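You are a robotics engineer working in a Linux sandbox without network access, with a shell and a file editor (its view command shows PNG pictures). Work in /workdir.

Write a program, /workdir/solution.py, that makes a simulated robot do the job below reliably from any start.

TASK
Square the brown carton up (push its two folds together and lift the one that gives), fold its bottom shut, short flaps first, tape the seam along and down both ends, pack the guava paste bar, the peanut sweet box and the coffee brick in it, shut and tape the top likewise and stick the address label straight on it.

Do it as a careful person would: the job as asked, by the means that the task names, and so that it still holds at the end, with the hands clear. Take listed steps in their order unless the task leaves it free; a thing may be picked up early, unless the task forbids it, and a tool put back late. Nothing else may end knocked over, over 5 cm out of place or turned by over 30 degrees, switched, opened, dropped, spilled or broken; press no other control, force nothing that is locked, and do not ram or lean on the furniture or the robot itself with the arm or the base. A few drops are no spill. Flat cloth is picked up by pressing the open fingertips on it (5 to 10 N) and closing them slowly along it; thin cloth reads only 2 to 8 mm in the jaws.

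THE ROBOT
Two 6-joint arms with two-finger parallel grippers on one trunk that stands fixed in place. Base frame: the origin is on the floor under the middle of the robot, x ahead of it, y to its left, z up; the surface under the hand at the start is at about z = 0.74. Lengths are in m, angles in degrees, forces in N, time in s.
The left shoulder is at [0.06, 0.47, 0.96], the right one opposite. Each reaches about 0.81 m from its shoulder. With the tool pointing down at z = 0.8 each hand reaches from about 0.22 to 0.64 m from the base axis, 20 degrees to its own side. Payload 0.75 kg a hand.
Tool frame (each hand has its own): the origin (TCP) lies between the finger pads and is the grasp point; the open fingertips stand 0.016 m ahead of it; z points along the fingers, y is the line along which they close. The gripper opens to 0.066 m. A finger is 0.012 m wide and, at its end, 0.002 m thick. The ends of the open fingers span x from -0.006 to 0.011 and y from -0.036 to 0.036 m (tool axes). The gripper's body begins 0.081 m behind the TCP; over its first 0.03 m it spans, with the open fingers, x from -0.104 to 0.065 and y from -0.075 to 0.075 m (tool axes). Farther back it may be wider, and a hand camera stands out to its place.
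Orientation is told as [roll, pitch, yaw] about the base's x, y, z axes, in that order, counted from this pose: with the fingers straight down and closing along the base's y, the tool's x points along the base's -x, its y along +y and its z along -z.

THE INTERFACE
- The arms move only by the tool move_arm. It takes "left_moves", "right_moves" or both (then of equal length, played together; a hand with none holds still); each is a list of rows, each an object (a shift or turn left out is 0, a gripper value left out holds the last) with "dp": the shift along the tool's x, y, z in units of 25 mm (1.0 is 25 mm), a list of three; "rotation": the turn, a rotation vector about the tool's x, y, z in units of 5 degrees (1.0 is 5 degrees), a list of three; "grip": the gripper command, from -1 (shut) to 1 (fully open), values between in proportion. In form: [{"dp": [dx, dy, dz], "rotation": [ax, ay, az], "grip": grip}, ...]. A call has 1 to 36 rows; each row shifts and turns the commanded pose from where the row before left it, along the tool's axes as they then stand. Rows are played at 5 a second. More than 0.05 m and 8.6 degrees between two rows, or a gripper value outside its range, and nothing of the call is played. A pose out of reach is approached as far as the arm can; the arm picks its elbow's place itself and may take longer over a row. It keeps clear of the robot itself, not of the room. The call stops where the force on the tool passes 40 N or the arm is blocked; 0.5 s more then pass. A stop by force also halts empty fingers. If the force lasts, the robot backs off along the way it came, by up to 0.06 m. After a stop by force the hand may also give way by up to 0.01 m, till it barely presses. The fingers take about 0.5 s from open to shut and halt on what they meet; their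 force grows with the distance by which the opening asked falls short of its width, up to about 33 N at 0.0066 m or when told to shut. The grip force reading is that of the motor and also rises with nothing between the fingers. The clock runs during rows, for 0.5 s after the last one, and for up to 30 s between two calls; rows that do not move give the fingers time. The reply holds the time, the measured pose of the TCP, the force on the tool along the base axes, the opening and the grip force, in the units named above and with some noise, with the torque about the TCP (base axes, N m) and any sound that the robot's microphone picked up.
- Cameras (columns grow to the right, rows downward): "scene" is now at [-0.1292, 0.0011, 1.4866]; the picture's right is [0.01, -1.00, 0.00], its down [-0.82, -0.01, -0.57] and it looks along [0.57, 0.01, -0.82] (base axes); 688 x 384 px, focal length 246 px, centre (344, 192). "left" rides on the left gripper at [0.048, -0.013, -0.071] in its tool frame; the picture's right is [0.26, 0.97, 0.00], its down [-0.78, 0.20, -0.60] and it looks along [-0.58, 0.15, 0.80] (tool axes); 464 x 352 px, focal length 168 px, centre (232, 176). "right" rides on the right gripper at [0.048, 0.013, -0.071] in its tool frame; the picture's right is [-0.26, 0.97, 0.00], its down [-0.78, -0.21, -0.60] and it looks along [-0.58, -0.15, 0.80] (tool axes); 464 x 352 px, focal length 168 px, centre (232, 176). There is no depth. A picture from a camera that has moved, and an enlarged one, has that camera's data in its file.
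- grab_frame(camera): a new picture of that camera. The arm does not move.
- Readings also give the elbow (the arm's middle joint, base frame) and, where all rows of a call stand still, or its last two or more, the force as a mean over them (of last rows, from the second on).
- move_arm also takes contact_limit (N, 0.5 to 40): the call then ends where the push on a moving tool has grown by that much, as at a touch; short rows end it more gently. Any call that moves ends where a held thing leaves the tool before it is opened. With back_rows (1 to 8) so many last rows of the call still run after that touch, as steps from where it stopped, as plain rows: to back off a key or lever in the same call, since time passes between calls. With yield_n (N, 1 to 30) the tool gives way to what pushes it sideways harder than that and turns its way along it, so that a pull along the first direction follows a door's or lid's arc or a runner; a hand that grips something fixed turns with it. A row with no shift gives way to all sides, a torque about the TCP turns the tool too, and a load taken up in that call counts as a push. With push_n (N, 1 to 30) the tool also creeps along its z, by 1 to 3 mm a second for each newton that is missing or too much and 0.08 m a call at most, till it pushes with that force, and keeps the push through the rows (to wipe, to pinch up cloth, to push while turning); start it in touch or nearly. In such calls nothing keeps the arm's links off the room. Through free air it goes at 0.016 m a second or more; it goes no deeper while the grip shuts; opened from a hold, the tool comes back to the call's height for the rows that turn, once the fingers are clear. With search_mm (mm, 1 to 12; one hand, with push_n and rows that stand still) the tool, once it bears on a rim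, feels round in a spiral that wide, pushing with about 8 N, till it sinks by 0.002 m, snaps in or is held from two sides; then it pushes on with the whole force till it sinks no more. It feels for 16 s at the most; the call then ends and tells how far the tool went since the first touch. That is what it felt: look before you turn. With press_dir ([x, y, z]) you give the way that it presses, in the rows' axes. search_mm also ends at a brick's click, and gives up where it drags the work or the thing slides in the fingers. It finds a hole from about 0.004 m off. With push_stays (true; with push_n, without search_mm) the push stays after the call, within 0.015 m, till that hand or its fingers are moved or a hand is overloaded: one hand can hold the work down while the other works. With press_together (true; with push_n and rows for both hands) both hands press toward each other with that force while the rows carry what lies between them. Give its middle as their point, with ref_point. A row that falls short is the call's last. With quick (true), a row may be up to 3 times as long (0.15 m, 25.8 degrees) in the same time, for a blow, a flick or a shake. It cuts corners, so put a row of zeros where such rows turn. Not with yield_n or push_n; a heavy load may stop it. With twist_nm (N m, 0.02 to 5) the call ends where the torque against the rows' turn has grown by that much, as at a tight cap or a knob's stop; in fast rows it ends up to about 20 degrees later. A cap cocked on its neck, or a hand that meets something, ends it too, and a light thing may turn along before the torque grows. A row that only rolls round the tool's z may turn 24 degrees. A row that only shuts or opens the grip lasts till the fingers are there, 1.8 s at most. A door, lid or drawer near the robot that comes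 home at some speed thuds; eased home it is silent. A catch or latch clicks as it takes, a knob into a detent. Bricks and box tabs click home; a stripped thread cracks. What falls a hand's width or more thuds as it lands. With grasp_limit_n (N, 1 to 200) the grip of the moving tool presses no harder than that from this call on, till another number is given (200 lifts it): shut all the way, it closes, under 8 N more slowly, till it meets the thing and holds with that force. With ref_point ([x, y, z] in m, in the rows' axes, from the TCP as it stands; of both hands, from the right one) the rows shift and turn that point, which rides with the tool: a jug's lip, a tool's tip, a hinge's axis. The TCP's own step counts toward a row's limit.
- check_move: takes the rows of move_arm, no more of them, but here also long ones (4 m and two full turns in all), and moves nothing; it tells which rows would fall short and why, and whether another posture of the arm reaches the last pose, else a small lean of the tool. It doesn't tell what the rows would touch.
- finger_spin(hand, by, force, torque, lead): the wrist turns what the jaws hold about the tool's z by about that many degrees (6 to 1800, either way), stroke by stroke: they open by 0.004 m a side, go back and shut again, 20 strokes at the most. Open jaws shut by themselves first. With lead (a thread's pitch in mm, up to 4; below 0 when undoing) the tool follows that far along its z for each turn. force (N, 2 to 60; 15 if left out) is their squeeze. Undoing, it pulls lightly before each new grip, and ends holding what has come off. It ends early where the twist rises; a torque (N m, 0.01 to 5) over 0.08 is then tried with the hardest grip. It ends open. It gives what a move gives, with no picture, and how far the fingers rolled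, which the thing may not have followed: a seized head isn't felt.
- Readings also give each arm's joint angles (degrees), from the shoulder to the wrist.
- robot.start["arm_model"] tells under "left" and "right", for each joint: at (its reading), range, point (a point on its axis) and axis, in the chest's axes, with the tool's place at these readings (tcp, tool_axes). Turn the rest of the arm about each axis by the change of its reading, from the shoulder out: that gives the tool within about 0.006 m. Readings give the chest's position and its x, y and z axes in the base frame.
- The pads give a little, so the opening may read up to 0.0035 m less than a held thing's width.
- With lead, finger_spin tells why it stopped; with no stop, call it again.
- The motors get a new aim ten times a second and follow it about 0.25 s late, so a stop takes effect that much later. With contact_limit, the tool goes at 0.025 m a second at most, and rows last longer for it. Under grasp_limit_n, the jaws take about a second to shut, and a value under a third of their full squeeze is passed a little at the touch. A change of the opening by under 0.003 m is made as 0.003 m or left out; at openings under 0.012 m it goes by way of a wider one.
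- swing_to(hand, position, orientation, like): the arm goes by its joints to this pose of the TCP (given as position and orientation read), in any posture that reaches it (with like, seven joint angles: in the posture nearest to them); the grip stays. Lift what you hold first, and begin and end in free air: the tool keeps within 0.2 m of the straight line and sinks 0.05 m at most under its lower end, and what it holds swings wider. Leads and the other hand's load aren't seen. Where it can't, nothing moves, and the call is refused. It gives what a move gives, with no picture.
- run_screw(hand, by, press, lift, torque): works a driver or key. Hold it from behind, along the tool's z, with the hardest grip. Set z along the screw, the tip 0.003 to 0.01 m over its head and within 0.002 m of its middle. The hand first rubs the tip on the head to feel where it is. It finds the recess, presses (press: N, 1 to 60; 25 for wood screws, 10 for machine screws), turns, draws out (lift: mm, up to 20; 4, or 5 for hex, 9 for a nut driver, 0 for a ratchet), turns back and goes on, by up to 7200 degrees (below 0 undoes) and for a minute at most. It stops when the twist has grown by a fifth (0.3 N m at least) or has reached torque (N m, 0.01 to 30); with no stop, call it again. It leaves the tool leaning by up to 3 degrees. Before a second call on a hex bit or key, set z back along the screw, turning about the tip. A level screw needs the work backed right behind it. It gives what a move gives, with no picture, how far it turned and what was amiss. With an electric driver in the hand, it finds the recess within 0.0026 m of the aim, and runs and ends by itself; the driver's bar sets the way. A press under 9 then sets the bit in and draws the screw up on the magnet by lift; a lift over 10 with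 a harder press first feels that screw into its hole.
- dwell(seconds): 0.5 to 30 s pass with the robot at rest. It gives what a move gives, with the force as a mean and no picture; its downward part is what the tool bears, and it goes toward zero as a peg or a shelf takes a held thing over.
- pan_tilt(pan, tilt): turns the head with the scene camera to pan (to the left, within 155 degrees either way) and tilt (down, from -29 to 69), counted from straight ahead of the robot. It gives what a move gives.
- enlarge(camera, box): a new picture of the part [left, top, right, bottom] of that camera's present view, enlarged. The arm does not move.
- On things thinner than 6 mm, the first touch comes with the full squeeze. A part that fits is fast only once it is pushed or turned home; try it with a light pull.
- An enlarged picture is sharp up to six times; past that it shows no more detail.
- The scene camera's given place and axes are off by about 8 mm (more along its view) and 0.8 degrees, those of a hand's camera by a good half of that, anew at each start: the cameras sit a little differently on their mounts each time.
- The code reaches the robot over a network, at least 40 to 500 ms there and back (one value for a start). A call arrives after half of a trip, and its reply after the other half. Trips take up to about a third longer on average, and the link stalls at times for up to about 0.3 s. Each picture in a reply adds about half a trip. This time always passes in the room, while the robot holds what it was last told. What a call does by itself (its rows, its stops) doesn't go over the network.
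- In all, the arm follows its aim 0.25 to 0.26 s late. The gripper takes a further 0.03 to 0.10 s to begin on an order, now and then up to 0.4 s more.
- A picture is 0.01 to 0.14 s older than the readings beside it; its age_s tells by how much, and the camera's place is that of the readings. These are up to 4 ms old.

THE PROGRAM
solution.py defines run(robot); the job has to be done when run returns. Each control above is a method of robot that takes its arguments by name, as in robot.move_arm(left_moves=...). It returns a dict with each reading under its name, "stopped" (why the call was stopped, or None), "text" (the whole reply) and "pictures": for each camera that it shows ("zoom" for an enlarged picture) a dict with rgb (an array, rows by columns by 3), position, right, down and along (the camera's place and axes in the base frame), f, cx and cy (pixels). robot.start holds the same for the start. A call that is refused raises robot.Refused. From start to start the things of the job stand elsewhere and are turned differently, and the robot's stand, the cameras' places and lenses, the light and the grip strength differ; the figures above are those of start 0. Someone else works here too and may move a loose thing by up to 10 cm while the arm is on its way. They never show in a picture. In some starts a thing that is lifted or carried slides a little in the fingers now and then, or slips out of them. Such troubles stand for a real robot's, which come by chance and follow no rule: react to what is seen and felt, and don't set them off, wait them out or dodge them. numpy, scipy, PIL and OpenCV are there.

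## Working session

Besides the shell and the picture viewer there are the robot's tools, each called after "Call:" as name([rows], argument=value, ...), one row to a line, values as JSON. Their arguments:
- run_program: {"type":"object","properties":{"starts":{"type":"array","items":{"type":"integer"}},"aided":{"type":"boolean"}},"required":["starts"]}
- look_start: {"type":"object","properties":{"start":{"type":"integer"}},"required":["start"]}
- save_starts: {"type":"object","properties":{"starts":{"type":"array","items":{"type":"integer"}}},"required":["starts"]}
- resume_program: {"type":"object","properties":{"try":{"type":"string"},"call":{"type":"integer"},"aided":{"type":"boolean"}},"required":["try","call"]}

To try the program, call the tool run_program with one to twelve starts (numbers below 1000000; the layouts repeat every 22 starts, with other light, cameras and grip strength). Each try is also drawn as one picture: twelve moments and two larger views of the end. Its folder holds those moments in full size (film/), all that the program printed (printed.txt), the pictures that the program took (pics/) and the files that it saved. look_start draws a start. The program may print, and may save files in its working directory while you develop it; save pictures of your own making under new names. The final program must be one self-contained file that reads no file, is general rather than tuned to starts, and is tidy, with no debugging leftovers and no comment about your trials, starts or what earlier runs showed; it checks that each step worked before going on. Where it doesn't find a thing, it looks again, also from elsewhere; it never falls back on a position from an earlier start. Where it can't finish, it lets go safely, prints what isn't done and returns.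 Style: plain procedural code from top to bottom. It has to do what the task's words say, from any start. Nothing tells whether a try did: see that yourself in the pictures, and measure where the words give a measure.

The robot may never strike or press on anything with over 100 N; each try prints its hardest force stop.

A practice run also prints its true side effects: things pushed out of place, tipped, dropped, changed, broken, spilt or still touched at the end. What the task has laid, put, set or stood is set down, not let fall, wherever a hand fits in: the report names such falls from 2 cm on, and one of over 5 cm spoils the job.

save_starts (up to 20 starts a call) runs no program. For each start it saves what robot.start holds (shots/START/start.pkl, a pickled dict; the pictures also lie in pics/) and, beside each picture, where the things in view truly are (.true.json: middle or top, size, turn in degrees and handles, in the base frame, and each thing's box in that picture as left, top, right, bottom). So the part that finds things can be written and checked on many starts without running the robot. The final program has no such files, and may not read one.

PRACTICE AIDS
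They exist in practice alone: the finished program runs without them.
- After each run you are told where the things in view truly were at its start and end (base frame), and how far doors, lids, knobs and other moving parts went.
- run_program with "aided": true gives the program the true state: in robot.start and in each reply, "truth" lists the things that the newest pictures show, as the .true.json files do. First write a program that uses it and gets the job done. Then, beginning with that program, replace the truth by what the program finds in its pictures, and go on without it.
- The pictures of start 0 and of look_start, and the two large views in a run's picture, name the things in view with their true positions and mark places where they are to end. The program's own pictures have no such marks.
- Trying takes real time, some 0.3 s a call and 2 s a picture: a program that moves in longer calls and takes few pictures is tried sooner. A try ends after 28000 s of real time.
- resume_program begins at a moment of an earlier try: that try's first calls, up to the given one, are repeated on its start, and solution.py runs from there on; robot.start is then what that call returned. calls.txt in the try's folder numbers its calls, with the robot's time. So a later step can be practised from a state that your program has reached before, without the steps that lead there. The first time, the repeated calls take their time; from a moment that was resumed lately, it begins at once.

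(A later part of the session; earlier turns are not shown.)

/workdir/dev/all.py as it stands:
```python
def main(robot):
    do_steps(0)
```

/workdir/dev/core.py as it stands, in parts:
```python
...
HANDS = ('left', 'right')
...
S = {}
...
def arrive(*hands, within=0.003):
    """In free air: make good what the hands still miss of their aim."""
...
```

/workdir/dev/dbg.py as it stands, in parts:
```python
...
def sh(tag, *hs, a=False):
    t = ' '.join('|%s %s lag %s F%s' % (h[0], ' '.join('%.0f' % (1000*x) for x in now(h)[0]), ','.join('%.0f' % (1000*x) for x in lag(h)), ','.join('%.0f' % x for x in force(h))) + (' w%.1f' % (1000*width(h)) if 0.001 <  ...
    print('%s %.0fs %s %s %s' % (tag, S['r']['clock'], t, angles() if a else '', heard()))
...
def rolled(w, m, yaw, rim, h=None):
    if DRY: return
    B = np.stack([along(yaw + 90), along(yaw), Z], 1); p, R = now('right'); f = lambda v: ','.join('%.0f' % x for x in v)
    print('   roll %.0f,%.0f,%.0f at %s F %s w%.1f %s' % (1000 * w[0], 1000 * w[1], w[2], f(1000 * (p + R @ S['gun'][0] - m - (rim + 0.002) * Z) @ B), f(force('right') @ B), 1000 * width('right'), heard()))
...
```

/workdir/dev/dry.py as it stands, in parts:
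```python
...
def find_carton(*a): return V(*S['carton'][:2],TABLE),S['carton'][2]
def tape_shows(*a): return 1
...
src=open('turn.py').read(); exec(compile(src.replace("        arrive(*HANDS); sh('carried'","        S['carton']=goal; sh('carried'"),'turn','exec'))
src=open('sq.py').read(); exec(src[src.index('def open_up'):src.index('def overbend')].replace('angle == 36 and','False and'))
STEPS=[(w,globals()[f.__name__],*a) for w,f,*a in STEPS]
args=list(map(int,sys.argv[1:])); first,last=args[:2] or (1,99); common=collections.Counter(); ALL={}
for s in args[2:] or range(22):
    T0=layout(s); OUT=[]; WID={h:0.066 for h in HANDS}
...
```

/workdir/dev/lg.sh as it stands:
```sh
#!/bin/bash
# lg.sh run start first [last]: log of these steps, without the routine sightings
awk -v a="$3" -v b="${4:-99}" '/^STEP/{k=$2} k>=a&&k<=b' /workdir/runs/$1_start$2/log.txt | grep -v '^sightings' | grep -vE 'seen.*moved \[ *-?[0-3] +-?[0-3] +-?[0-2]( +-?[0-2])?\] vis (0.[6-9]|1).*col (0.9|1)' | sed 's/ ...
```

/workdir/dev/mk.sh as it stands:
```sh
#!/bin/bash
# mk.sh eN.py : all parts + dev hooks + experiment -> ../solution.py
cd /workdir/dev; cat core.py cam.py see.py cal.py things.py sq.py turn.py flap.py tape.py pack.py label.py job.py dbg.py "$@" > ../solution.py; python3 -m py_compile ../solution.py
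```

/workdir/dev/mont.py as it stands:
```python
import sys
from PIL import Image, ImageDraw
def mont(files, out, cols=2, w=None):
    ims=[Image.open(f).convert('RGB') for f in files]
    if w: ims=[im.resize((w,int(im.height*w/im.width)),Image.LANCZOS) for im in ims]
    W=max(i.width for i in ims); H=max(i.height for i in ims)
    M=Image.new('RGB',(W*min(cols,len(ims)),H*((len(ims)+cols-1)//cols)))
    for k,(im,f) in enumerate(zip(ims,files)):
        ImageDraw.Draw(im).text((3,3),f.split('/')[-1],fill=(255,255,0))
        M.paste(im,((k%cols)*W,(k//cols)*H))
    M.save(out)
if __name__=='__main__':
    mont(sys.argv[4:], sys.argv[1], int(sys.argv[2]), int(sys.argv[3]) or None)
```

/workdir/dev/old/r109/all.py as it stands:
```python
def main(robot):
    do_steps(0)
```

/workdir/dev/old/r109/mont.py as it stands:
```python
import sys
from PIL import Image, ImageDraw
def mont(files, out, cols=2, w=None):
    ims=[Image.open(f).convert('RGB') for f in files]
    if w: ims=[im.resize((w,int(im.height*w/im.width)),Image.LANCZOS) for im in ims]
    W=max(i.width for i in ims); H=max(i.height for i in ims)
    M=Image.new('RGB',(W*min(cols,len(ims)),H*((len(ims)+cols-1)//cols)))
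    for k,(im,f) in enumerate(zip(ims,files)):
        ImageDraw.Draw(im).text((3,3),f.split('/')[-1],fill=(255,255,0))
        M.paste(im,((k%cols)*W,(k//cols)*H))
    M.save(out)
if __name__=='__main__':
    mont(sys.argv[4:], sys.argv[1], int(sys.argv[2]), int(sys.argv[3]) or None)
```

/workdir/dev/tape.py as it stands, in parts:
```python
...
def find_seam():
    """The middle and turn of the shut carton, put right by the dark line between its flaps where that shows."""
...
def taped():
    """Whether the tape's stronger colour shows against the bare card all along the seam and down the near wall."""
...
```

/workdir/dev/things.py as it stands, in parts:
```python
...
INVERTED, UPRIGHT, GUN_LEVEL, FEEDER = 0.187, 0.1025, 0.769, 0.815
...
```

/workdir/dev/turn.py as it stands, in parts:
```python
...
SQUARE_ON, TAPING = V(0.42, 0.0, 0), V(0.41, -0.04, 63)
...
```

```bash
cd /workdir/dev; cat pack.py label.py dry.py
```

```text
# ---------------------------------------------------------------- packing

def ware_pose(p, azimuth, lean=0.0):
    """The left hand round a ware whose underside has its middle at p."""
    turn = rot(along(azimuth), lean)
    return p + turn @ (0.035 * Z - 0.002 * along(azimuth)), turn @ aim(azimuth, 20)


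def grasp_for(x):
    """From which end a ware is better taken, and how many degrees the arm then has to spare."""
    def spare(azimuth, z):
        pose = ware_pose(V(*x[:2], TABLE + z), azimuth)
        q = joints('left', pose)
        return min(margin('left', pose), q[2] - 35, abs(q[4]) - 8)
    return max((min(spare(a, 0), spare(a, 0.1)), a) for a in (x[2], x[2] + 180))


def draw_near(name, x):
    """Press on a ware that lies too far off, and drag it toward the shoulder."""
    def fingers(d, z):
        return poke(top - d * along(out) + z * Z, out, np.interp(way - d, (0, 0.2), (12, 40)))
    top = V(*x[:2], TABLE + GOODS[name][1][2])
    out, way = heading(top - SHOULDER['left']), max(np.linalg.norm((top - SHOULDER['left'])[:2]) - 0.52, 0.03)
    down = {'push_n': 5, 'press_dir': list(fingers(0, 0)[1].T @ -Z)}
    swing('left', fingers(0.03, 0.08))
    go('left', fingers(0, 0.025), grip=0)
    stays(ware(name), x, 0.4, 'left')
    learn('left')
    go('left', fingers(0, 0.004), speed=0.03, hold=5, **down); sh('on','left')
    go('left', fingers(way, 0.004), speed=0.05, **down); sh('drawn','left')
    go('left', fingers(way, 0.1))
    learn('left')
    park('left')


def holds_ware():
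    return 0.045 < width('left') < 0.062


def pick(name):
    def over(z):
        return ware_pose(V(*x[:2], TABLE + z), azimuth + wrap(x[2] - azimuth, 180))
    x = find_ware(name)
    if grasp_for(x)[0] < 5:
        draw_near(name, x)
        x = find_ware(name)
    azimuth = grasp_for(x)[1]; tell('grasp', grasp_for(x))
    swing('left', over(0.13))
    go('left', over(0.065), grip=1)
    go('left', over(0.048), speed=0.05, hold=1)
    learn('left')
    x = stays(ware(name), x, 0.6, 'left')
    go('left', over(0.036), speed=0.03, hold=1)
    arrive('left', within=0.002); sh('over','left')
    go('left', over(0), speed=0.05)
    grip('left', -1, grasp_limit_n=14); sh('shut','left')
    if not holds_ware():
        grip('left', 1)
        raise Trouble('the %s is not between the fingers' % name)
    bear('left', GOODS[name][2])
    go('left', over(0.08), speed=0.1)
    shift('left', 0.3 * (V(0.4, 0.35, TABLE) - V(*x[:2], TABLE)) + 0.14 * Z)


def place(name, side):
    """Lay the held ware across the carton's floor: at its left end (1), its right end (-1) or in the middle (0)."""
    def at(n, e, z, lean):
        return ware_pose(m + n * along(yaw) + e * along(yaw + 90) + (0.0075 + z) * Z, yaw, lean)
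    m, yaw = find_carton()
    swing('left', at(0, 0.2, 0.23, -10))
    go('left', at(0, 0.03, 0.215, -10))
    m, yaw = find_carton()
    require(holds_ware(), 'the %s has slipped out' % name)
    go('left', at(0, 0.03, 0.195, -10), speed=0.05)
    learn('left'); snap('entry',span=None,cam='left')
    go('left', [at(0, 0.02, 0.165, -8), at(0.02, 0.015, 0.125, -5), at(0.02, 0.01, 0.08, 0), at(0.006, 0.02 * side, 0.055, 10 * side)], speed=0.08)
    go('left', [at(0.006, 0.06 * side, 0.03, 22 * side), at(0.01, 0.089 * side, 0.012 * abs(side), 25 * side)], speed=0.05, hold=1); sh('down','left')
    bear('left')
    grip('left', 1)
    go('left', [at(0.012, 0.075 * side, 0.04, 22 * side), at(0.016, 0.02 * side, 0.07, 10 * side), at(0.02, 0.01, 0.12, -5), at(0.02, 0.03, 0.19, -10)], speed=0.1); snap('out',span=None,cam='left')
    go('left', at(0, 0.2, 0.23, -10))


def pack(name, side):
    if not holds_ware():
        pick(name)
    place(name, side)
    park('left')


# ---------------------------------------------------------------- the label

PEELING, LAYING = V(0, 0, 0, -90, 0, 90), V(0, 0, 0, 50, 0, 90)


def label_pose(c, yaw, skew, e, z, slant):
    """The right hand's fingertips, e from the near end of a label at c and z over it, when the label slants down from them."""
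    point = c + (e - 0.057) * along(yaw) - 0.012 * along(yaw + 90) + z * Z
    return tip(point, rot(Z, yaw) @ rot(Y, slant) @ rot(Z, skew) @ frame(X, Z))


def label_place():
    """The middle and turn that the label is to have: on the carton's right flap, along the seam."""
    m, yaw = find_carton()
    return m - 0.04 * along(yaw) + (UPRIGHT + 0.002) * Z, yaw - 90


def peel_label():
    """Pinch the label's free end and peel it off its feeder. Returns the angle between fingers and label."""
    def spare(skew):
        poses = [label_pose(c, x[2], skew, *w) for w in ((-0.03, 0.04, 18), (0.013, 0.006, 18), (0.033, 0.1, 28), (0.033, 0.17, 25))]
        return min(min(margin('right', pose, PEELING), abs(joints('right', pose, PEELING)[4]) - 10) for pose in poses) - 0.2 * abs(skew - 50)
    def at(*w):
        return label_pose(c, x[2], skew, *w)
    x = find('label', flat_on(LABEL, FEEDER), range(-60, 61, 15), -1, 0.5)
    c = V(*x[:2], FEEDER)
    skew = max(range(25, 71, 5), key=spare); tell('skew', skew, spare(skew))
    swing('right', back(at(0, 0.03, 18), 0.06), PEELING)
    go('right', back(at(0.013, 0.006, 18), 0.05), grip=0.1, speed=0.05)
    arrive('right')
    stays(flat_on(LABEL, FEEDER), x, 0.5)
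    go('right', at(0.013, 0.006, 18), speed=0.04, hold=1)
    grip('right', -1, grasp_limit_n=200); sh('shut','right'); snap('pinch',c,0.35)
    go('right', [at(*w) for w in ((0.015, 0.02, 22), (0.022, 0.04, 27), (0.033, 0.065, 28), (0.033, 0.1, 28))], speed=0.04)
    go('right', at(0.033, 0.17, 25), speed=0.08); snap('peeled',c+0.1*Z,0.4)
    require(confirm(flat_on(LABEL, FEEDER), x, 0.5) is None, 'the label is still on its feeder')
    return skew


def lay_label():
    """Set the label's far end on the carton, lower the rest after it, and let go."""
    def at(*w):
        return label_pose(c, yaw, skew, *w)
    carry(TAPING)
    withdraw()
    skew = peel_label()
    c, yaw = label_place()
    glide({'right': joints('right', at(0.03, 0.13, 25), LAYING)})
    c, yaw = label_place()
    go('right', at(0.03, 0.09, 25), speed=0.05)
    arrive('right'); snap('over',c+0.05*Z,0.4)
    for a, slant in ((48, 30), (42, 30), (36, 28), (28, 26), (20, 24), (12, 22), (6, 22)):
        go('right', at(0.114 - 0.1 * np.cos(np.radians(a)), 0.1 * np.sin(np.radians(a)), slant), speed=0.03, hold=1)
    grip('right', -0.4)
    go('right', back(S['goal']['right'], 0.06), speed=0.02)
    shift('right', 0.13 * Z)
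    park('right')


def press_label():
    """Dab the label down from end to end."""
    def fingers(e, z):
        return poke(V(*x[:2], level + z) + e * along(x[2]), x[2], 0)
    c, yaw = label_place()
    level = c[2]
    x = confirm(flat_on(LABEL, level), V(*c[:2], yaw), 0.5)
    require(x is not None, 'the label is not on the carton'); tell('label', (x - V(*c[:2], yaw)) * (1000, 1000, 1))
    swing('right', fingers(0.048, 0.1))
    go('right', fingers(0.048, 0.02), grip=0.3)
    arrive('right')
    for e in np.linspace(0.048, -0.048, 8):
        go('right', fingers(e, 0.014), speed=0.05)
        go('right', fingers(e, 0), speed=0.04, push=-7 * Z, hold=2); e>0.04 and sh('dab','right')
        go('right', fingers(e, 0.016), push=0 * Z)
    withdraw()
    c, yaw = label_place()
    x = confirm(flat_on(LABEL, level), V(*c[:2], yaw), 0.5); snap('label',c,0.4)
    require(x is not None and abs(x[2] - yaw) < 10, 'the label does not lie straight')
# python3 dry.py [first last] [starts...] : dry-run ../solution.py on saved layouts: reach margins and clearances
import sys,pickle,collections,glob,json,traceback
exec(open('/workdir/solution.py').read()); exec(open('lay.py').read())
DRY=True
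FINGER=lambda w:[V(x*(0.006+0.23*d),s*(w/2+k*(0.002+0.45*d)),TIP-d) for d in (0,0.015,0.03,0.05,0.07) for x in (-1,1) for s in (-1,1) for k in (0,1)]
BODY=[V(x,y,z) for x in (-0.02,0.02) for y in np.linspace(-0.075,0.075,5) for z in (-0.081,-0.111)]+[V(x,y,z) for x in (-0.11,-0.085,-0.06,0.035,0.065) for y in (-0.022,0.022) for z in (-0.081,-0.13)]+[V(0.03*np.cos(a),0.03*np.sin(a),z) for a in np.arange(6)*1.047 for z in (-0.15,-0.2)]
def boxd(pts,c,R,size):
    d=np.abs((pts-c)@R)-size/2; return (np.linalg.norm(np.maximum(d,0),axis=1)+np.minimum(d.max(1),0)).min()
def obstacles():
    O={}
    for n in GOODS:
        if n in W: O[n[:6]]=(V(*W[n][:2],TABLE+GOODS[n][1][2]/2),rot(Z,W[n][2]),GOODS[n][1])
    if 'gun' in W and not W.get('holding gun'):
        G=rot(Z,W['gun'][2]); c=V(*W['gun'][:2],0.769)
        O['roll']=(c+G@V(0.0355,0.011,0),G,V(0.104,0.058)); O['handle']=(c+G@V(-0.089,-0.017,0),G,V(0.128,0.02,0.03)); O['nose']=(c+G@V(0.11,-0.035,0),G,V(0.09,0.05,0.055))
    O['feeder']=(V(*W['label'][:2],0.777)+0.026*along(W['label'][2]),rot(Z,W['label'][2]),V(0.118,0.12,0.075))
    if 'leaflet' in W: O['leaflet']=(W['leaflet'],rot(Y,32),V(0.01,0.44,0.31))
    if 'carton' in S and S.get('step',0) in (8,9,10) and any(f.name in('pick','draw_near') for f in traceback.extract_stack()): O['carton']=(V(*S['carton'][:2],TABLE+0.094),rot(Z,S['carton'][2]),V(0.177,0.247,0.188))
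    return O
def check_reach(h,pose,q):
    Q[h].append([margin(h,pose,q),*q]); pts=pose[0]+np.array(FINGER(WID[h])+BODY)@pose[1].T
    for n,(c,R,size) in obstacles().items():
        if len(size)==2:
            d=np.stack([np.linalg.norm((pts-c)[:,:2],axis=1)-size[0]/2,np.abs((pts-c)[:,2])-size[1]/2],1); d=(np.linalg.norm(np.maximum(d,0),axis=1)+np.minimum(d.max(1),0)).min()
        else: d=boxd(pts,c,R,size)
        C[h,n]=min(C.get((h,n),1),d)
    C[h,'table']=min(C.get((h,'table'),1),pts[len(pts)-len(BODY):,2].min()-TABLE)
def caller():
    f=[f for f in traceback.extract_stack() if f.name not in ('play','move','go','shift','move_arm','grip','swing','swing_to','glide','press','roll','clamped','carried','caller','park','report')][-1]; return f
def report(kind=''):
    f=caller(); out=[]
    for h,L in Q.items():
        L=np.array(L); i=L[:,0].argmin(); j=np.abs(np.diff(L[:,4])).max() if len(L)>1 else 0
        if L[i,0]<LIM or j>25: out.append('%s m=%.0f q=%s dq4=%.0f'%(h[0],L[i,0],L[i,1:].round().astype(int),j))
    for (h,n),d in C.items():
        if d<GAP and not (f.name in('pick','draw_near','place') and n==W.get('item','')[:6]) and not (f.name in ('take_gun','lay_gun') and n=='handle'): out.append('%s-%s %.0f'%(h[0],n,1000*d))
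    if out: OUT.append('%s:%d%s %s'%(f.name,f.lineno,kind,' | '.join(out)))
    Q.clear(); C.clear()
class Fake:
    start=pickle.load(open('/workdir/shots/5/start.pkl','rb'))
    class Refused(Exception): pass
    def reply(s):
        r=dict(S['r']); r['stopped']=None; r.pop('truth',None)
        for h in HANDS:
            p,R=S['goal'][h]; r[h+'_position']=list(p); r[h+'_orientation']=list(Rot.from_matrix(R@DOWN).as_euler('xyz',degrees=True)); r[h+'_joint angles']=list(np.insert(S['q'][h]*SENSE[h],2,0)); r[h+'_gripper_width']=WID[h]
        return r
    def move_arm(s,**k):
        f=caller()
        for h in HANDS:
            g=k.get(h+'_moves',[{}])[-1].get('grip')
            if g is not None:
                WID[h]=0.033*(g+1)
                if g==-1: WID[h]={'pick':0.055,'take_gun':0.02,'start_long':0.003}.get(f.name,0)
                if f.name=='take_gun' and g==-1: W['holding gun']=1
                if f.name=='pick' and g==-1: W.pop(W['item'])
        report()
        if f.name=='lay_gun' and WID['right']>0.04: W['holding gun']=0
        return s.reply()
    def swing_to(s,hand,position,orientation,like):
        q=np.delete(like,2)*SENSE[hand]; S['q'][hand]=q; S['goal'][hand]=forward(hand,q); check_reach(hand,S['goal'][hand],q); report('(swing)'); return s.reply()
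    def __getattr__(s,n): return lambda **k: s.reply()
Q=collections.defaultdict(list); C={}; LIM=3; GAP=0.004
for n in ('sh','snap','arrive','picture','learn','tell','see_gun','require','close_up','print','say'): globals()[n]=lambda *a,**k:None
def find(what,*a):
    if what in GOODS: W['item']=what
    return W[{'tape gun':'gun','carton':'tube'}.get(what,what)].copy()
def stays(shape,x,*a): return x
def confirm(shape,x,*a): return x
def find_carton(*a): return V(*S['carton'][:2],TABLE),S['carton'][2]
def tape_shows(*a): return 1
def wrapped(name,after):
    old=globals()[name]
    def new(*a): r=old(*a); after(*a); return r
    globals()[name]=new
wrapped('slide_flat',lambda a,b:(OUT.append('slide %s -> %s'%(a.round(3),b.round(3))),W.update(tube=b)))
wrapped('overbend',lambda:W.update(tube=V(0.42,0,0,90)))
wrapped('draw_near',lambda n,x:(W.update({n:V(*(SHOULDER['left'][:2]+0.52*unit(x[:2]-SHOULDER['left'][:2])),x[2])}),OUT.append('drawn %s spare %.0f'%(n[:6],grasp_for(W[n])[0]))))
src=open('turn.py').read(); exec(compile(src.replace("        arrive(*HANDS); sh('carried'","        S['carton']=goal; sh('carried'"),'turn','exec'))
src=open('sq.py').read(); exec(src[src.index('def open_up'):src.index('def overbend')].replace('angle == 36 and','False and'))
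STEPS=[(w,globals()[f.__name__],*a) for w,f,*a in STEPS]
args=list(map(int,sys.argv[1:])); first,last=args[:2] or (1,99); common=collections.Counter(); ALL={}
for s in args[2:] or range(22):
    T0=layout(s); OUT=[]; WID={h:0.066 for h in HANDS}
    W={n:V(*T0[n]['centre'][:2],T0[n]['yaw']) for n in GOODS}; g=T0.get('red tape gun',{'centre':(0.45,-0.33),'yaw':0}); W['gun']=V(*g['centre'][:2],g['yaw']); l=T0['address label']; W['label']=V(*l['centre'][:2],wrap(l['yaw']+90,180)); W['tube']=V(*T0['c'][0][:2],T0['c'][1])
    if abs(T0['leaflet']['centre'][1])<0.2: W['leaflet']=V(*T0['leaflet']['centre'])
    S.clear(); begin(Fake()); park(*HANDS); S['carton']=SQUARE_ON if first<14 else TAPING
    try: do_steps(first,last)
    except Exception as e: OUT.append('ERR %r %s'%(e,where(e)))
    ALL[s]=OUT; common.update(set(OUT))
print=builtins.print
print('COMMON',*[o for o,n in common.items() if n>len(ALL)/2],sep='\n  ')
for s,OUT in ALL.items(): print(s,' ;; '.join(dict.fromkeys(o for o in OUT if common[o]<=len(ALL)/2)))
```

```bash
cd /workdir/dev; ./mk.sh all.py && python3 - <<'P'
s=open('dry.py').read()
s=s.replace("S.get('step',0) in (8,9,10)","S.get('step',0) in (6,7,8)")
s=s.replace("""src=open('turn.py').read(); exec(compile(src.replace("        arrive(*HANDS); sh('carried'","        S['carton']=goal; sh('carried'"),'turn','exec'))\n""","")
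s=s.replace("def tape_shows(*a): return 1","def taped(*a): return 1\ndef find_seam(): return find_carton()\ndef rolled(*a): pass")
s=s.replace("S['carton']=SQUARE_ON if first<14 else TAPING","S.update(carton=SQUARE_ON if first<11 else TAPING,rim=INVERTED if first<6 else UPRIGHT,short=84,near=0,far=0)")
open('dry.py','w').write(s)
P
python3 dry.py 1 13 2>&1 | cut -c1-400 | tail -60
```

```text
<string>:233: UserWarning: Gimbal lock detected. Setting third angle to zero since it is not possible to uniquely determine all angles.
COMMON
0 slide [0.45 0.11 0.  ] -> [0.435 0.12  5.   ]
1 slide [0.5  0.06 0.  ] -> [0.495 0.07  0.   ] ;; open_up:15 r-roll 4 ;; drawn coffee spare 25
2 drawn guava  spare 22 ;; drawn coffee spare 28
3 
4 slide [ 0.434  0.142 -4.   ] -> [ 0.405  0.122 -5.   ]
5 drawn coffee spare 20
6 slide [0.462 0.108 8.   ] -> [ 0.45   0.118 10.   ]
7 slide [0.451 0.095 7.   ] -> [ 0.435  0.125 10.   ]
8 
9 slide [0.488 0.082 1.   ] -> [  0.465   0.102 -10.   ]
10 slide [ 0.367  0.119 26.   ] -> [ 0.375  0.129 10.   ] ;; open_up:13 r-roll 4 ;; open_up:15 r-roll -0 ;; open_up:16 r-roll 0 ;; stand:852 r-roll 3 ;; stand:854 r-roll 3 ;; stand:855 r-roll 3
11 slide [ 0.438  0.095 -9.   ] -> [ 0.375  0.095 -5.   ]
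12 slide [  0.463   0.124 -25.   ] -> [  0.45    0.114 -10.   ] ;; drawn coffee spare 22
13 slide [0.45 0.11 0.  ] -> [0.45 0.12 5.  ]
14 
15 slide [0.45 0.11 0.  ] -> [0.39 0.12 5.  ]
16 slide [ 0.44   0.136 14.   ] -> [ 0.435  0.136 10.   ] ;; drawn guava  spare 21
17 slide [ 0.443  0.033 13.   ] -> [0.435 0.053 0.   ] ;; open_up:15 r-handle 2 ;; drawn coffee spare 28
18 slide [ 0.424  0.057 -2.   ] -> [ 0.42   0.067 -5.   ] ;; drawn coffee spare 27
19 slide [0.484 0.077 0.   ] -> [0.48  0.087 0.   ] ;; take_gun:1091(swing) r m=0 q=[  18    9  112   -3   39 -172] dq4=0 ;; take_gun:1092 r m=1 q=[  18   12  115   -4   33 -171] dq4=1 ;; take_gun:1102 r m=-0 q=[  18    6  110   -3   44 -172] dq4=1 ;; run_tape:1167 r m=3 q=[  18    6  108   -1   47 -169] dq4=3 ;; lay_gun:1112 r m=1 q=[  19   -1  111   -5   42 -171] dq4=12 ;; withdraw:313 r m=1 q=[
20 slide [0.45 0.11 0.  ] -> [  0.375   0.1   -10.   ]
21 slide [0.5  0.06 0.  ] -> [0.495 0.07  0.   ] ;; open_up:15 r-roll 4 ;; drawn coffee spare 22
```

Call:
run_program(starts=[3,5,8], aided=true)

```text
start 3: the program ran to its end; ended at 500 s after 283 calls; force stops 0; side effects: none; picture: runs/110_start3/film.png
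truly, at the start (base frame, m): brown carton middle [0.436, 0.11, 0.742], turned -96.0 degrees; guava paste bar middle [0.385, 0.406, 0.759], turned 57.0 degrees; brown carton inside top [0.391, 0.114, 0.828], turned -96.0 degrees; peanut sweet box middle [0.532, 0.4, 0.759], turned -79.0 degrees; coffee brick middle [0.676, 0.302, 0.761], turned 1.0 degrees; address label middle [0.487, -0.466, 0.815], turned -85.0 degrees; brown carton back bottom flap middle [0.325, -0.05, 0.752], turned to 0.0 degrees (shut 90.0, open 0.0); brown carton back wall middle [0.418, -0.059, 0.752], turned to 178.0 degrees (shut 90.0, open 0.0); brown carton front bottom flap middle [0.342, 0.119, 0.742], turned to 0.0 degrees (shut 90.0, open 0.0); brown carton back top flap middle [0.512, -0.069, 0.752], turned to 0.0 degrees (shut 90.0, open 0.0); brown carton left bottom flap middle [0.35, 0.154, 0.749], turned to 0.0 degrees (shut 90.0, open 0.0); brown carton left wall middle [0.439, 0.145, 0.749], turned to 2.0 degrees (shut 90.0, open 0.0); brown carton front top flap middle [0.529, 0.1, 0.742], turned to 0.0 degrees (shut 90.0, open 0.0); brown carton left top flap middle [0.529, 0.135, 0.749], turned to 0.0 degrees (shut 90.0, open 0.0); red tape gun middle [0.556, -0.304, 0.769], turned 4.0 degrees
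truly, at the end (base frame, m): brown carton middle [0.505, -0.002, 0.792], turned -91.0 degrees; guava paste bar middle [0.385, 0.406, 0.759], turned 57.0 degrees; peanut sweet box middle [0.532, 0.4, 0.759], turned -79.0 degrees; coffee brick middle [0.676, 0.302, 0.761], turned 1.0 degrees; address label middle [0.487, -0.466, 0.815], turned -85.0 degrees; brown carton left wall middle [0.42, 0.121, 0.792], turned to 89.8 degrees (shut 90.0, open 0.0); brown carton left top flap middle [0.42, 0.121, 0.882], turned to 0.1 degrees (shut 90.0, open 0.0); brown carton left bottom flap middle [0.42, 0.078, 0.746], turned to 90.0 degrees (shut 90.0, open 0.0); label feeder middle [0.513, -0.464, 0.777], turned -85.0 degrees; brown carton back wall middle [0.332, 0.001, 0.792], turned to 90.2 degrees (shut 90.0, open 0.0); brown carton back top flap middle [0.331, 0.001, 0.886], turned to -0.6 degrees (shut 90.0, open 0.0); brown carton back bottom flap middle [0.375, 0.0, 0.742], turned to 90.2 degrees (shut 90.0, open 0.0); brown carton front bottom flap middle [0.462, -0.001, 0.742], turned to 90.1 degrees (shut 90.0, open 0.0); brown carton front top flap middle [0.504, -0.002, 0.886], turned to 1.3 degrees (shut 90.0, open 0.0)
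truly, parts that move: brown carton back bottom flap turns from 90 (shut) to 0 (open) degrees: 0 at the start, -0.1 to 90.3 on the way, 90.2 at the end; brown carton back wall turns from 90 (shut) to 0 (open) degrees: 178 at the start, 45 to 178 on the way, 90.2 at the end; brown carton front bottom flap turns from 90 (shut) to 0 (open) degrees: 0 at the start, -0.2 to 90.3 on the way, 90.1 at the end; brown carton back top flap turns from 90 (shut) to 0 (open) degrees: 0 at the start, -4.1 to 2 on the way, -0.6 at the end; brown carton left bottom flap turns from 90 (shut) to 0 (open) degrees: 0 at the start, 0 to 140.6 on the way, 90 at the end; brown carton left wall turns from 90 (shut) to 0 (open) degrees: 2 at the start, 2 to 135 on the way, 89.8 at the end; brown carton front top flap turns from 90 (shut) to 0 (open) degrees: 0 at the start, -0.1 to 6.4 on the way, 1.3 at the end; brown carton left top flap turns from 90 (shut) to 0 (open) degrees: 0 at the start, 0 to 0.2 on the way, 0.1 at the end
TROUBLE #122 213s something was moved while the hand was on its way | fold_long:1019 stays:687
TROUBLE #253 461s something was moved while the hand was on its way | pack:1312 pick:1278 stays:687
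TROUBLE #263 474s something was moved while the hand was on its way | pack:1312 pick:1278 stays:687
TROUBLE #273 487s something was moved while the hand was on its way | pack:1312 pick:1278 stays:687
ABORT step 6 Trouble('something was moved while the hand was on its way') pack:1312 pick:1278 stays:687

start 5: the program ran to its end; ended at 718 s after 477 calls; force stops 0; side effects: none; picture: runs/110_start5/film.png
truly, at the start (base frame, m): brown carton middle [0.386, 0.149, 0.742], turned -90.0 degrees; guava paste bar middle [0.328, 0.419, 0.759], turned 126.0 degrees; brown carton inside top [0.342, 0.149, 0.828], turned -90.0 degrees; peanut sweet box middle [0.555, 0.333, 0.759], turned -58.0 degrees; coffee brick middle [0.679, 0.294, 0.761], turned -110.0 degrees; address label middle [0.41, -0.486, 0.815], turned -89.0 degrees; brown carton left wall middle [0.386, 0.184, 0.749], turned to 2.0 degrees (shut 90.0, open 0.0); brown carton left top flap middle [0.476, 0.185, 0.749], turned to 0.0 degrees (shut 90.0, open 0.0); brown carton left bottom flap middle [0.296, 0.184, 0.749], turned to 0.0 degrees (shut 90.0, open 0.0); brown carton back bottom flap middle [0.293, -0.021, 0.752], turned to 0.0 degrees (shut 90.0, open 0.0); brown carton front top flap middle [0.48, 0.149, 0.742], turned to 0.0 degrees (shut 90.0, open 0.0); brown carton back wall middle [0.387, -0.021, 0.752], turned to 178.0 degrees (shut 90.0, open 0.0); brown carton front bottom flap middle [0.293, 0.148, 0.742], turned to 0.0 degrees (shut 90.0, open 0.0); brown carton back top flap middle [0.481, -0.02, 0.752], turned to 0.0 degrees (shut 90.0, open 0.0)
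truly, at the end (base frame, m): brown carton middle [0.445, 0.035, 0.792], turned -29.0 degrees; guava paste bar middle [0.484, -0.073, 0.766], turned 59.0 degrees; peanut sweet box middle [0.335, 0.01, 0.766], turned 63.0 degrees; coffee brick middle [0.414, -0.031, 0.764], turned -119.0 degrees; address label middle [0.387, -0.077, 0.846], turned -119.0 degrees; brown carton back top flap middle [0.382, -0.079, 0.843], turned to 90.1 degrees (shut 90.0, open 0.0); brown carton left top flap middle [0.335, -0.002, 0.839], turned to 90.0 degrees (shut 90.0, open 0.0); brown carton back wall middle [0.361, -0.117, 0.792], turned to 90.2 degrees (shut 90.0, open 0.0); brown carton left wall middle [0.297, 0.019, 0.792], turned to 89.8 degrees (shut 90.0, open 0.0); brown carton front top flap middle [0.424, -0.002, 0.843], turned to 90.2 degrees (shut 90.0, open 0.0); brown carton back bottom flap middle [0.382, -0.079, 0.742], turned to 90.0 degrees (shut 90.0, open 0.0); brown carton left bottom flap middle [0.335, -0.002, 0.745], turned to 89.7 degrees (shut 90.0, open 0.0); brown carton right top flap middle [0.472, -0.079, 0.839], turned to 90.0 degrees (shut 90.0, open 0.0); brown carton front bottom flap middle [0.424, -0.002, 0.742], turned to 90.0 degrees (shut 90.0, open 0.0); brown carton right bottom flap middle [0.472, -0.079, 0.745], turned to 89.7 degrees (shut 90.0, open 0.0); brown carton right wall middle [0.51, -0.1, 0.792], turned to 89.8 degrees (shut 90.0, open 0.0)
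truly, parts that move: brown carton left wall turns from 90 (shut) to 0 (open) degrees: 2 at the start, 2 to 135 on the way, 89.8 at the end; brown carton left top flap turns from 90 (shut) to 0 (open) degrees: 0 at the start, 0 to 128.1 on the way, 90 at the end; brown carton left bottom flap turns from 90 (shut) to 0 (open) degrees: 0 at the start, 0 to 140 on the way, 89.7 at the end; brown carton back bottom flap turns from 90 (shut) to 0 (open) degrees: 0 at the start, 0 to 90.3 on the way, 90 at the end; brown carton front top flap turns from 90 (shut) to 0 (open) degrees: 0 at the start, -2.8 to 90.3 on the way, 90.2 at the end; brown carton back wall turns from 90 (shut) to 0 (open) degrees: 178 at the start, 45 to 178 on the way, 90.2 at the end; brown carton front bottom flap turns from 90 (shut) to 0 (open) degrees: 0 at the start, 0 to 90.3 on the way, 90 at the end; brown carton back top flap turns from 90 (shut) to 0 (open) degrees: 0 at the start, -1.8 to 90.3 on the way, 90.1 at the end
TROUBLE #474 717s a move was cut short (right hand out of reach, approached as far as the arm can) | lay_label:1371
ABORT step 12 Trouble('a move was cut short (right hand out of reach, approached as far as the arm can)') withdraw:313

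start 8: the program ran to its end; ended at 530 s after 370 calls; force stops 1, the hardest at 40 N; side effects: none; picture: runs/110_start8/film.png
truly, at the start (base frame, m): guava paste bar middle [0.333, 0.36, 0.759], turned 71.0 degrees; brown carton inside top [0.431, 0.159, 0.828], turned -94.0 degrees; peanut sweet box middle [0.588, 0.356, 0.759], turned 13.0 degrees; coffee brick middle [0.45, 0.427, 0.761], turned -115.0 degrees; address label middle [0.508, -0.48, 0.815], turned -55.0 degrees; brown carton back bottom flap middle [0.369, -0.007, 0.752], turned to 0.0 degrees (shut 90.0, open 0.0); brown carton back wall middle [0.462, -0.014, 0.752], turned to 178.0 degrees (shut 90.0, open 0.0); brown carton left bottom flap middle [0.388, 0.197, 0.749], turned to 0.0 degrees (shut 90.0, open 0.0); brown carton back top flap middle [0.556, -0.021, 0.752], turned to 0.0 degrees (shut 90.0, open 0.0); brown carton left wall middle [0.478, 0.19, 0.749], turned to 2.0 degrees (shut 90.0, open 0.0); brown carton front bottom flap middle [0.382, 0.162, 0.742], turned to 0.0 degrees (shut 90.0, open 0.0); red tape gun middle [0.503, -0.261, 0.769], turned 1.0 degrees; brown carton left top flap middle [0.567, 0.184, 0.749], turned to 0.0 degrees (shut 90.0, open 0.0)
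truly, at the end (base frame, m): brown carton middle [0.507, 0.001, 0.792], turned -90.0 degrees; guava paste bar middle [0.434, -0.083, 0.766], turned 3.0 degrees; brown carton inside top [0.42, 0.001, 0.748], turned -90.0 degrees; peanut sweet box middle [0.431, 0.083, 0.766], turned 2.0 degrees; coffee brick middle [0.45, 0.427, 0.761], turned -115.0 degrees; address label middle [0.508, -0.48, 0.815], turned -55.0 degrees; brown carton left wall middle [0.42, 0.123, 0.792], turned to 89.9 degrees (shut 90.0, open 0.0); brown carton left top flap middle [0.42, 0.123, 0.882], turned to -0.2 degrees (shut 90.0, open 0.0); label feeder middle [0.529, -0.466, 0.777], turned -55.0 degrees; brown carton left bottom flap middle [0.42, 0.08, 0.746], turned to 89.9 degrees (shut 90.0, open 0.0); brown carton front bottom flap middle [0.463, 0.001, 0.742], turned to 90.1 degrees (shut 90.0, open 0.0); brown carton front top flap middle [0.507, 0.0, 0.886], turned to -0.1 degrees (shut 90.0, open 0.0); brown carton back bottom flap middle [0.376, 0.001, 0.742], turned to 90.2 degrees (shut 90.0, open 0.0); brown carton back wall middle [0.333, 0.001, 0.792], turned to 90.1 degrees (shut 90.0, open 0.0)
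truly, parts that move: brown carton back bottom flap turns from 90 (shut) to 0 (open) degrees: 0 at the start, -0.2 to 90.3 on the way, 90.2 at the end; brown carton back wall turns from 90 (shut) to 0 (open) degrees: 178 at the start, 45 to 178 on the way, 90.1 at the end; brown carton left bottom flap turns from 90 (shut) to 0 (open) degrees: 0 at the start, 0 to 140.6 on the way, 89.9 at the end; brown carton back top flap turns from 90 (shut) to 0 (open) degrees: 0 at the start, -2.5 to 2.8 on the way, -0.5 at the end; brown carton left wall turns from 90 (shut) to 0 (open) degrees: 2 at the start, 2 to 135 on the way, 89.9 at the end; brown carton front bottom flap turns from 90 (shut) to 0 (open) degrees: 0 at the start, -0.4 to 90.3 on the way, 90.1 at the end; brown carton left top flap turns from 90 (shut) to 0 (open) degrees: 0 at the start, -1.4 to 0 on the way, -0.2 at the end; brown carton front top flap turns from 90 (shut) to 0 (open) degrees: 0 at the start, -0.9 to 3.6 on the way, -0.1 at the end
TROUBLE #67 82s a move was cut short (stopped in row 4 (right hand): the force on the tool passed its limit at 40 N (the readings are from after the stop)) | erect:1400 square:823 open_up:792
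TROUBLE #157 216s something was moved while the hand was on its way | fold_long:1019 stays:687
TROUBLE #340 500s something was moved while the hand was on its way | pack:1312 pick:1278 stays:687
TROUBLE #350 510s something was moved while the hand was on its way | pack:1312 pick:1278 stays:687
TROUBLE #360 520s something was moved while the hand was on its way | pack:1312 pick:1278 stays:687
ABORT step 8 Trouble('something was moved while the hand was on its way') pack:1312 pick:1278 stays:687
```

```bash
cd /workdir/dev; W=220 ./lg.sh 110 3 6; W=220 ./lg.sh 110 8 8; ls ../runs/110_start3 ../runs/110_start8 | grep png
```

```text
STEP 6 #246 454s packing the guava paste bar [[0.42425655995359013, -4.091676518455535e-05, -0.7635437181579554], 0.1025, 0, 0, 0, [0.5604729214688097, -0.30262290904475997, 4.068996543157038]]
 seen red1 scene [386 404 54] moved [1 1 9] vis 1.00 col 0.88 spilt 0.00
 seen red1 scene [386 405 54] moved [1 0 0] vis 1.00 col 0.88 spilt 0.00
 grasp [ 31.878 234.163]
 seen red1 left [389 412 59] moved [2 7 5] vis 1.00 col 0.56 spilt 0.00
TROUBLE #253 461s something was moved while the hand was on its way | pack:1312 pick:1278 stays:687
at 461s |l 386 406 823 lag 1,-0,-0 F3,0,3 |r 386 -528 1097 lag 0,0,1 F4,0,2 
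 seen red1 scene [385 405 55] moved [ 1 1 10] vis 1.00 col 0.88 spilt 0.00
 seen red1 scene [386 405 55] moved [1 0 0] vis 1.00 col 0.88 spilt 0.00
 grasp [ 32.299 234.946]
 seen red1 left [388 411 59] moved [2 6 4] vis 1.00 col 0.56 spilt 0.00
TROUBLE #263 474s something was moved while the hand was on its way | pack:1312 pick:1278 stays:687
at 474s |l 389 407 820 lag -2,-1,3 F3,0,4 |r 385 -528 1097 lag 0,0,1 F4,0,1 
 seen red1 scene [385 405 55] moved [ 1 1 10] vis 1.00 col 0.88 spilt 0.00
 seen red1 scene [386 405 54] moved [ 1 0 -1] vis 1.00 col 0.88 spilt 0.00
 grasp [ 32.041 234.44 ]
 seen red1 left [388 412 59] moved [2 7 4] vis 1.00 col 0.55 spilt 0.01
TROUBLE #273 487s something was moved while the hand was on its way | pack:1312 pick:1278 stays:687
at 487s |l 388 406 822 lag -1,-0,1 F3,0,3 |r 385 -528 1097 lag 1,1,1 F2,1,1 
 seen red1 scene [386 404 54] moved [1 0 9] vis 1.00 col 0.88 spilt 0.00
 seen red1 scene [386 404 54] moved [0 0 0] vis 1.00 col 0.88 spilt 0.00
 grasp [ 31.875 234.143]
 seen red1 left [388 411 59] moved [3 7 5] vis 1.00 col 0.55 spilt 0.00
ABORT step 6 Trouble('something was moved while the hand was on its way') pack:1312 pick:1278 stays:687
STEP 8 #333 494s packing the coffee brick [[0.42257843800472106, 0.00108297349670249, -0.2791548717502128], 0.1025, 0, 0, 0, [0.503480960135169, -0.26067835751309004, 0.559551205267168]]
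 seen green1 scene [453 429 64] moved [0 2 4] vis 0.94 col 0.96 spilt 0.00
 grasp [ 34.714 245.012]
 seen green1 left [477 482 65] moved [23 52 0] vis 0.98 col 0.85 spilt 0.09
TROUBLE #340 500s something was moved while the hand was on its way | pack:1312 pick:1278 stays:687
at 500s |l 454 430 821 lag 0,1,2 F0,0,4 |r 385 -529 1098 lag 1,1,1 F1,-1,-0 
 seen green1 scene [453 429 65] moved [1 2 5] vis 0.94 col 0.95 spilt 0.00
 grasp [ 34.74 244.868]
 seen green1 left [478 483 65] moved [25 54 0] vis 0.99 col 0.85 spilt 0.09
TROUBLE #350 510s something was moved while the hand was on its way | pack:1312 pick:1278 stays:687
at 510s |l 454 430 822 lag 0,1,1 F1,-0,3 |r 384 -529 1098 lag 2,1,0 F0,-1,0 
 seen green1 scene [453 429 64] moved [0 2 4] vis 0.94 col 0.96 spilt 0.00
 grasp [ 34.678 244.324]
 seen green1 left [476 480 65] moved [23 51 1] vis 0.97 col 0.84 spilt 0.08
TROUBLE #360 520s something was moved while the hand was on its way | pack:1312 pick:1278 stays:687
at 520s |l 454 431 823 lag 0,0,-0 F2,0,2 |r 384 -529 1098 lag 2,1,0 F1,-0,0 
 seen green1 scene [453 429 65] moved [0 2 5] vis 0.94 col 0.96 spilt 0.00
 grasp [ 34.662 244.356]
 seen green1 left [477 481 65] moved [23 52 1] vis 0.97 col 0.84 spilt 0.09
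ABORT step 8 Trouble('something was moved while the hand was on its way') pack:1312 pick:1278 stays:687
film.png
s01_poor_red1.png
s02_poor_red1.png
s03_poor_green1.png
s04_poor_green1.png
s05_table.png
s06_stand.png
s07_trouble.png
s08_fit.png
s09_fit.png
s10_taped.png
s11_caged.png
s12_flipped.png
s13_poor_red1.png
s14_poor_red1.png
s15_poor_red1.png
s16_trouble.png
s17_poor_red1.png
s18_poor_red1.png
s19_poor_red1.png
s20_trouble.png
s21_poor_red1.png
s22_poor_red1.png
s23_poor_red1.png
s24_trouble.png
s25_poor_red1.png
s26_poor_red1.png
s27_poor_red1.png
film.png
s01_table.png
s02_trouble.png
s03_table.png
s04_stand.png
s05_trouble.png
s06_fit.png
s07_fit.png
s08_taped.png
s09_caged.png
s10_flipped.png
s11_entry.png
s12_out.png
s13_entry.png
s14_out.png
s15_poor_green1.png
s16_trouble.png
s17_poor_green1.png
s18_trouble.png
s19_poor_green1.png
s20_trouble.png
s21_poor_green1.png
```

```bash
cd /workdir/dev; W=220 ./lg.sh 110 5 6 12;  ls ../runs/110_start5 | grep png
```

```text
STEP 6 #226 355s packing the guava paste bar [[0.4233157707828755, 0.000695108210985834, -0.4390380195731308], 0.1025, 0, 0, 0, [0.4984740261225093, -0.30415172015895064, -5.559041769741621]]
 seen red1 scene [327 420 126] moved [ 2 -3 6] vis 0.99 col 0.95 spilt 0.00
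 grasp [ 14.741 127.359]
 seen red1 left [327 421 128] moved [0 1 1] vis 0.97 col 0.89 spilt 0.05
over 362s |l 328 421 811 lag -0,-2,-0 F1,-1,3 
shut 365s |l 329 422 775 lag -1,-3,0 F2,-3,7 w53.8 
down 379s |l 435 -74 793 lag -4,-0,-2 F-6,11,1 w53.8 
STEP 7 #251 387s packing the peanut sweet box [[0.4238254578710291, 0.00013180441314912544, -1.0570059402521195], 0.1025, 0, 0, 0, [0.4984740261225093, -0.30415172015895064, -5.559041769741621]]
 grasp [ 29.373 302.476]
 seen orange1 left [558 334 122] moved [ 4 -2 0] vis 0.99 col 0.95 spilt 0.01
over 395s |l 555 334 808 lag 2,1,3 F3,-1,-2 
shut 398s |l 552 336 776 lag 6,-1,-1 F-6,1,4 w55.1 
down 411s |l 434 74 791 lag -1,1,-0 F9,-16,-6 w55.1 
STEP 8 #279 419s packing the coffee brick [[0.42383698497933303, 0.0003686685584058439, -0.9064203832249378], 0.1025, 0, 0, 0, [0.4984740261225093, -0.30415172015895064, -5.559041769741621]]
 seen green1 scene [679 300 69] moved [1 0 9] vis 0.97 col 0.95 spilt 0.00
on 424s |l 675 300 801 lag -3,1,-2 F1,-0,6 w34.3 
drawn 427s |l 568 331 800 lag -10,2,1 F10,-4,8 w34.3 
 seen green1 scene [563 333 70] moved [ 0 -1 10] vis 0.96 col 0.95 spilt 0.00
 grasp [20.022 70.236]
over 436s |l 562 331 810 lag 1,0,1 F-9,4,2 
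shut 439s |l 562 332 773 lag 1,0,2 F-3,1,4 w56.8 
down 452s |l 436 -3 784 lag -4,4,-2 F-8,11,0 w56.8 
STEP 9 #314 459s folding the top short flaps [[0.42389229365480496, 0.0007204588882405134, -0.419344838539116], 0.1025, 0, 0, 0, [0.4984740261225093, -0.30415172015895064, -5.559041769741621]]
short 478s |l 419 82 828 lag 5,13,-7 F-0,-7,8 |r 422 -80 827 lag 2,-12,-7 F-0,8,8 ltf=128 rtf=129 in[419, -2, 748] -91.0 
shorts 481s ltf=76 rtf=76 in[419, -2, 748] -91.0 
STEP 10 #325 481s folding the top long flaps [[0.42413382607280903, 0.0010955369742698515, 0.15725367000746054], 0.1025, 77, 0, 0, [0.4984740261225093, -0.30415172015895064, -5.559041769741621]]
pinch 491s |l 338 94 852 lag -1,1,1 F-3,3,4 w2.6 |r 336 -91 854 lag -0,-1,-2 F-1,-1,6 w2.6 ltf=97 in[422, -1, 748] -91.0 
leant 496s |l 354 95 857 lag -7,1,-9 F-3,3,15 w2.6 |r 351 -91 856 lag -6,-2,-8 F-1,0,10 w2.3 btf=52 ltf=109 rtf=109 in[420, -1, 749] -91.0 
started 508s btf=26 ltf=84 rtf=85 in[428, -3, 748] -91.0 
 seen brown5 scene [432 -1 -1] moved [ 8 -2 0] vis 0.98 col 0.99 spilt 0.00
carried 530s |l 336 79 832 lag 4,1,-1 F0,5,-1 |r 470 -157 829 lag 4,-3,4 F4,-4,-0 btf=26 ltf=84 rtf=85 br[447, 33, 792] -28.0 
fold12 f4 539s |l 450 40 926 lag -4,2,-2 F0,6,2 |r 382 -101 917 lag -0,-1,1 F-7,-7,2 btf=28 ftf=9 ltf=84 rtf=85 br[444, 34, 792] -29.0 
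fold22 f4 541s |l 450 35 922 lag -10,-5,-1 F-6,9,2 |r 385 -95 913 lag -0,-1,0 F-6,-6,4 btf=34 ftf=12 ltf=86 rtf=86 br[444, 34, 792] -29.0 
fold30 f6 542s |l 442 22 919 lag -6,-1,-2 F5,4,4 |r 388 -89 909 lag -0,-1,1 F-7,-6,4 btf=40 ftf=24 ltf=86 rtf=87 br[444, 34, 792] -29.0 
fold38 f7 543s |l 439 17 917 lag -8,-3,-5 F1,7,5 |r 390 -85 905 lag 0,-0,1 F-6,-8,3 btf=46 ftf=29 ltf=87 rtf=87 br[444, 34, 792] -29.0 
fold48 f9 544s |l 433 5 907 lag -6,1,-4 F-1,7,7 |r 393 -80 898 lag -0,-1,1 F-6,-8,4 btf=54 ftf=43 ltf=88 rtf=88 br[444, 34, 792] -29.0 
fold60 f10 546s |l 427 -3 894 lag -3,2,-4 F0,4,7 |r 395 -76 891 lag -1,-2,-0 F-5,-5,6 btf=62 ftf=58 ltf=88 rtf=88 br[444, 34, 792] -29.0 
fold75 f11 547s |l 421 -9 874 lag 1,4,-1 F2,-0,7 |r 398 -71 875 lag -2,-3,-1 F-4,-1,8 btf=77 ftf=78 br[444, 34, 792] -29.0 
fold90 f11 549s |l 421 -6 861 lag 1,2,-5 F-1,-0,13 |r 398 -71 860 lag -2,-3,-4 F1,0,11 br[444, 34, 792] -29.0 
longs 564s br[444, 34, 792] -29.0 
STEP 11 #376 564s taping the top [[0.40819181821868256, -0.039257505724638354, 62.37578802738085], 0.1025, 84, 52, 52, [0.4984740261225093, -0.30415172015895064, -5.559041769741621]]
 seen red3 scene [ 509 -307 -7] moved [1 6 3] vis 1.00 col 0.95 spilt 0.06
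shut 572s |r 458 -315 766 lag -1,-1,-3 F0,-1,5 w21.8 
 stop: swing refused it found no way there; nothing moved [ 10. -15. 100. 0. 80. 0.] [ -70. 17. 93. -131. -42. 109.]
held 592s |l 335 -7 862 lag 0,0,0 F-2,4,23 w42.9 br[444, 34, 792] -29.0 
 seam [-0.001 -0.4 ] 0.4
 gun [ 2.279 -1.085 1.591 -0.574 -3.642 0.687] [0.896 0.848 0.071]
 roll -180,23,3 at -176,-176,23 F 2,-2,-3 w21.8 
 roll -126,-53,3 at -124,4,-52 F -8,5,-8 w22.1 HEARD rip
 roll -124,-33,3 at -117,8,-30 F -8,3,-9 w22.4 HEARD snap, rip
 roll -124,-12,3 at -114,8,-9 F -7,3,-10 w22.4 HEARD rip
 roll -100,16,0 at -100,5,15 F -6,11,-3 w21.8 
 roll -100,12,0 at -98,5,14 F -6,10,7 w21.8 HEARD rip
 roll -80,12,0 at -80,5,14 F -7,9,7 w21.8 HEARD rip
 roll -60,12,0 at -62,5,14 F -5,9,8 w21.8 HEARD rip
 roll -40,12,0 at -42,5,14 F -5,8,8 w21.8 HEARD rip
 roll -20,12,0 at -21,6,13 F -4,7,8 w21.8 HEARD rip
 roll 0,12,0 at 1,7,13 F -3,7,10 w21.8 HEARD rip
 roll 20,12,0 at 21,7,13 F -3,6,9 w21.8 HEARD rip
 roll 40,12,0 at 43,7,13 F -4,7,9 w21.8 HEARD rip
 roll 60,12,0 at 62,7,13 F -3,6,9 w21.8 HEARD rip
 roll 80,12,0 at 83,8,13 F -2,7,8 w21.8 HEARD rip
 roll 100,12,0 at 101,7,13 F -2,4,8 w21.8 HEARD rip
 roll 104,36,0 at 109,1,26 F 0,-1,-8 w21.8 
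 roll 148,-16,52 at 149,3,-26 F 0,-1,0 w21.8 HEARD rip
 roll 146,-28,52 at 144,3,-30 F 2,1,-2 w21.8 
 roll 128,-30,52 at 134,7,-23 F 14,8,-5 w22.4 HEARD rip
 roll 128,-50,52 at 133,7,-40 F 7,-2,1 w22.4 HEARD rip
 roll 128,-50,44 at 128,9,-42 F 13,9,-6 w22.8 
 roll 128,-50,38 at 129,9,-42 F 13,9,-4 w22.8 HEARD snap
 roll 128,-50,32 at 129,10,-43 F 12,10,-5 w23.1 
 roll 130,35,55 at 126,3,36 F 2,2,-10 w22.8 
laid 667s |r 453 -318 765 lag -6,1,13 F-5,-2,6 w21.8 
 tape [0.333 0.321 0.319 0.318 0.314 0.319 0.323 0.317 0.317 0.299 0.305 0.308 0.325 0.322]
STEP 12 #443 679s laying the label on [[0.40877423383806444, -0.04031141165780922, 62.266802941985446], 0.1025, 90, 90, 90, [0.4984740261225093, -0.30415172015895064, -5.559041769741621]]
 seen white1 scene [ 417 -483 2] moved [4 0 2] vis 0.98 col 1.00 spilt 0.04
 skew 50 16.760768757529533
shut 690s |r 361 -504 826 lag 3,-4,-2 F0,-1,7 
 seen white1 scene [ 441 -488 1] moved [24 -4 0] vis 0.14 col 0.44 spilt 0.02
[('right hand out of reach, approached as far as the arm can', "row 12 (row 12: the arm would meet the robot's body; short by 0.004 m and 0.0 degrees)")]
 stop: right hand out of reach, approached as far as the arm can
TROUBLE #474 717s a move was cut short (right hand out of reach, approached as far as the arm can) | lay_label:1371
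at 717s |l 382 529 1097 lag 3,-1,2 F2,0,0 w45.9 |r 295 -84 874 lag 0,0,0 F2,4,-6 w20.1 
[('right hand out of reach, approached as far as the arm can', "row 1 (row 1: the arm would meet the robot's body; short by 0.025 m and 0.0 degrees)")]
 stop: right hand out of reach, approached as far as the arm can
ABORT step 12 Trouble('a move was cut short (right hand out of reach, approached as far as the arm can)') withdraw:313
film.png
s01_table.png
s02_stand.png
s03_fit.png
s04_fit.png
s05_taped.png
s06_caged.png
s07_flipped.png
s08_poor_red1.png
s09_entry.png
s10_out.png
s11_entry.png
s12_out.png
s13_entry.png
s14_out.png
s15_fit.png
s16_fit.png
s17_taped.png
s18_pinch.png
s19_peeled.png
s20_poor_white1.png
s21_over.png
s22_trouble.png
```

```bash
cd /workdir/dev; python3 mont.py /tmp/m.png 3 520 ../runs/110_start3/s13_poor_red1.png ../runs/110_start3/s15_poor_red1.png ../runs/110_start8/s15_poor_green1.png ../runs/110_start5/s17_taped.png ../runs/110_start5/s21_over.png ../runs/110_start5/s22_trouble.png
```

```text
(no output)
```

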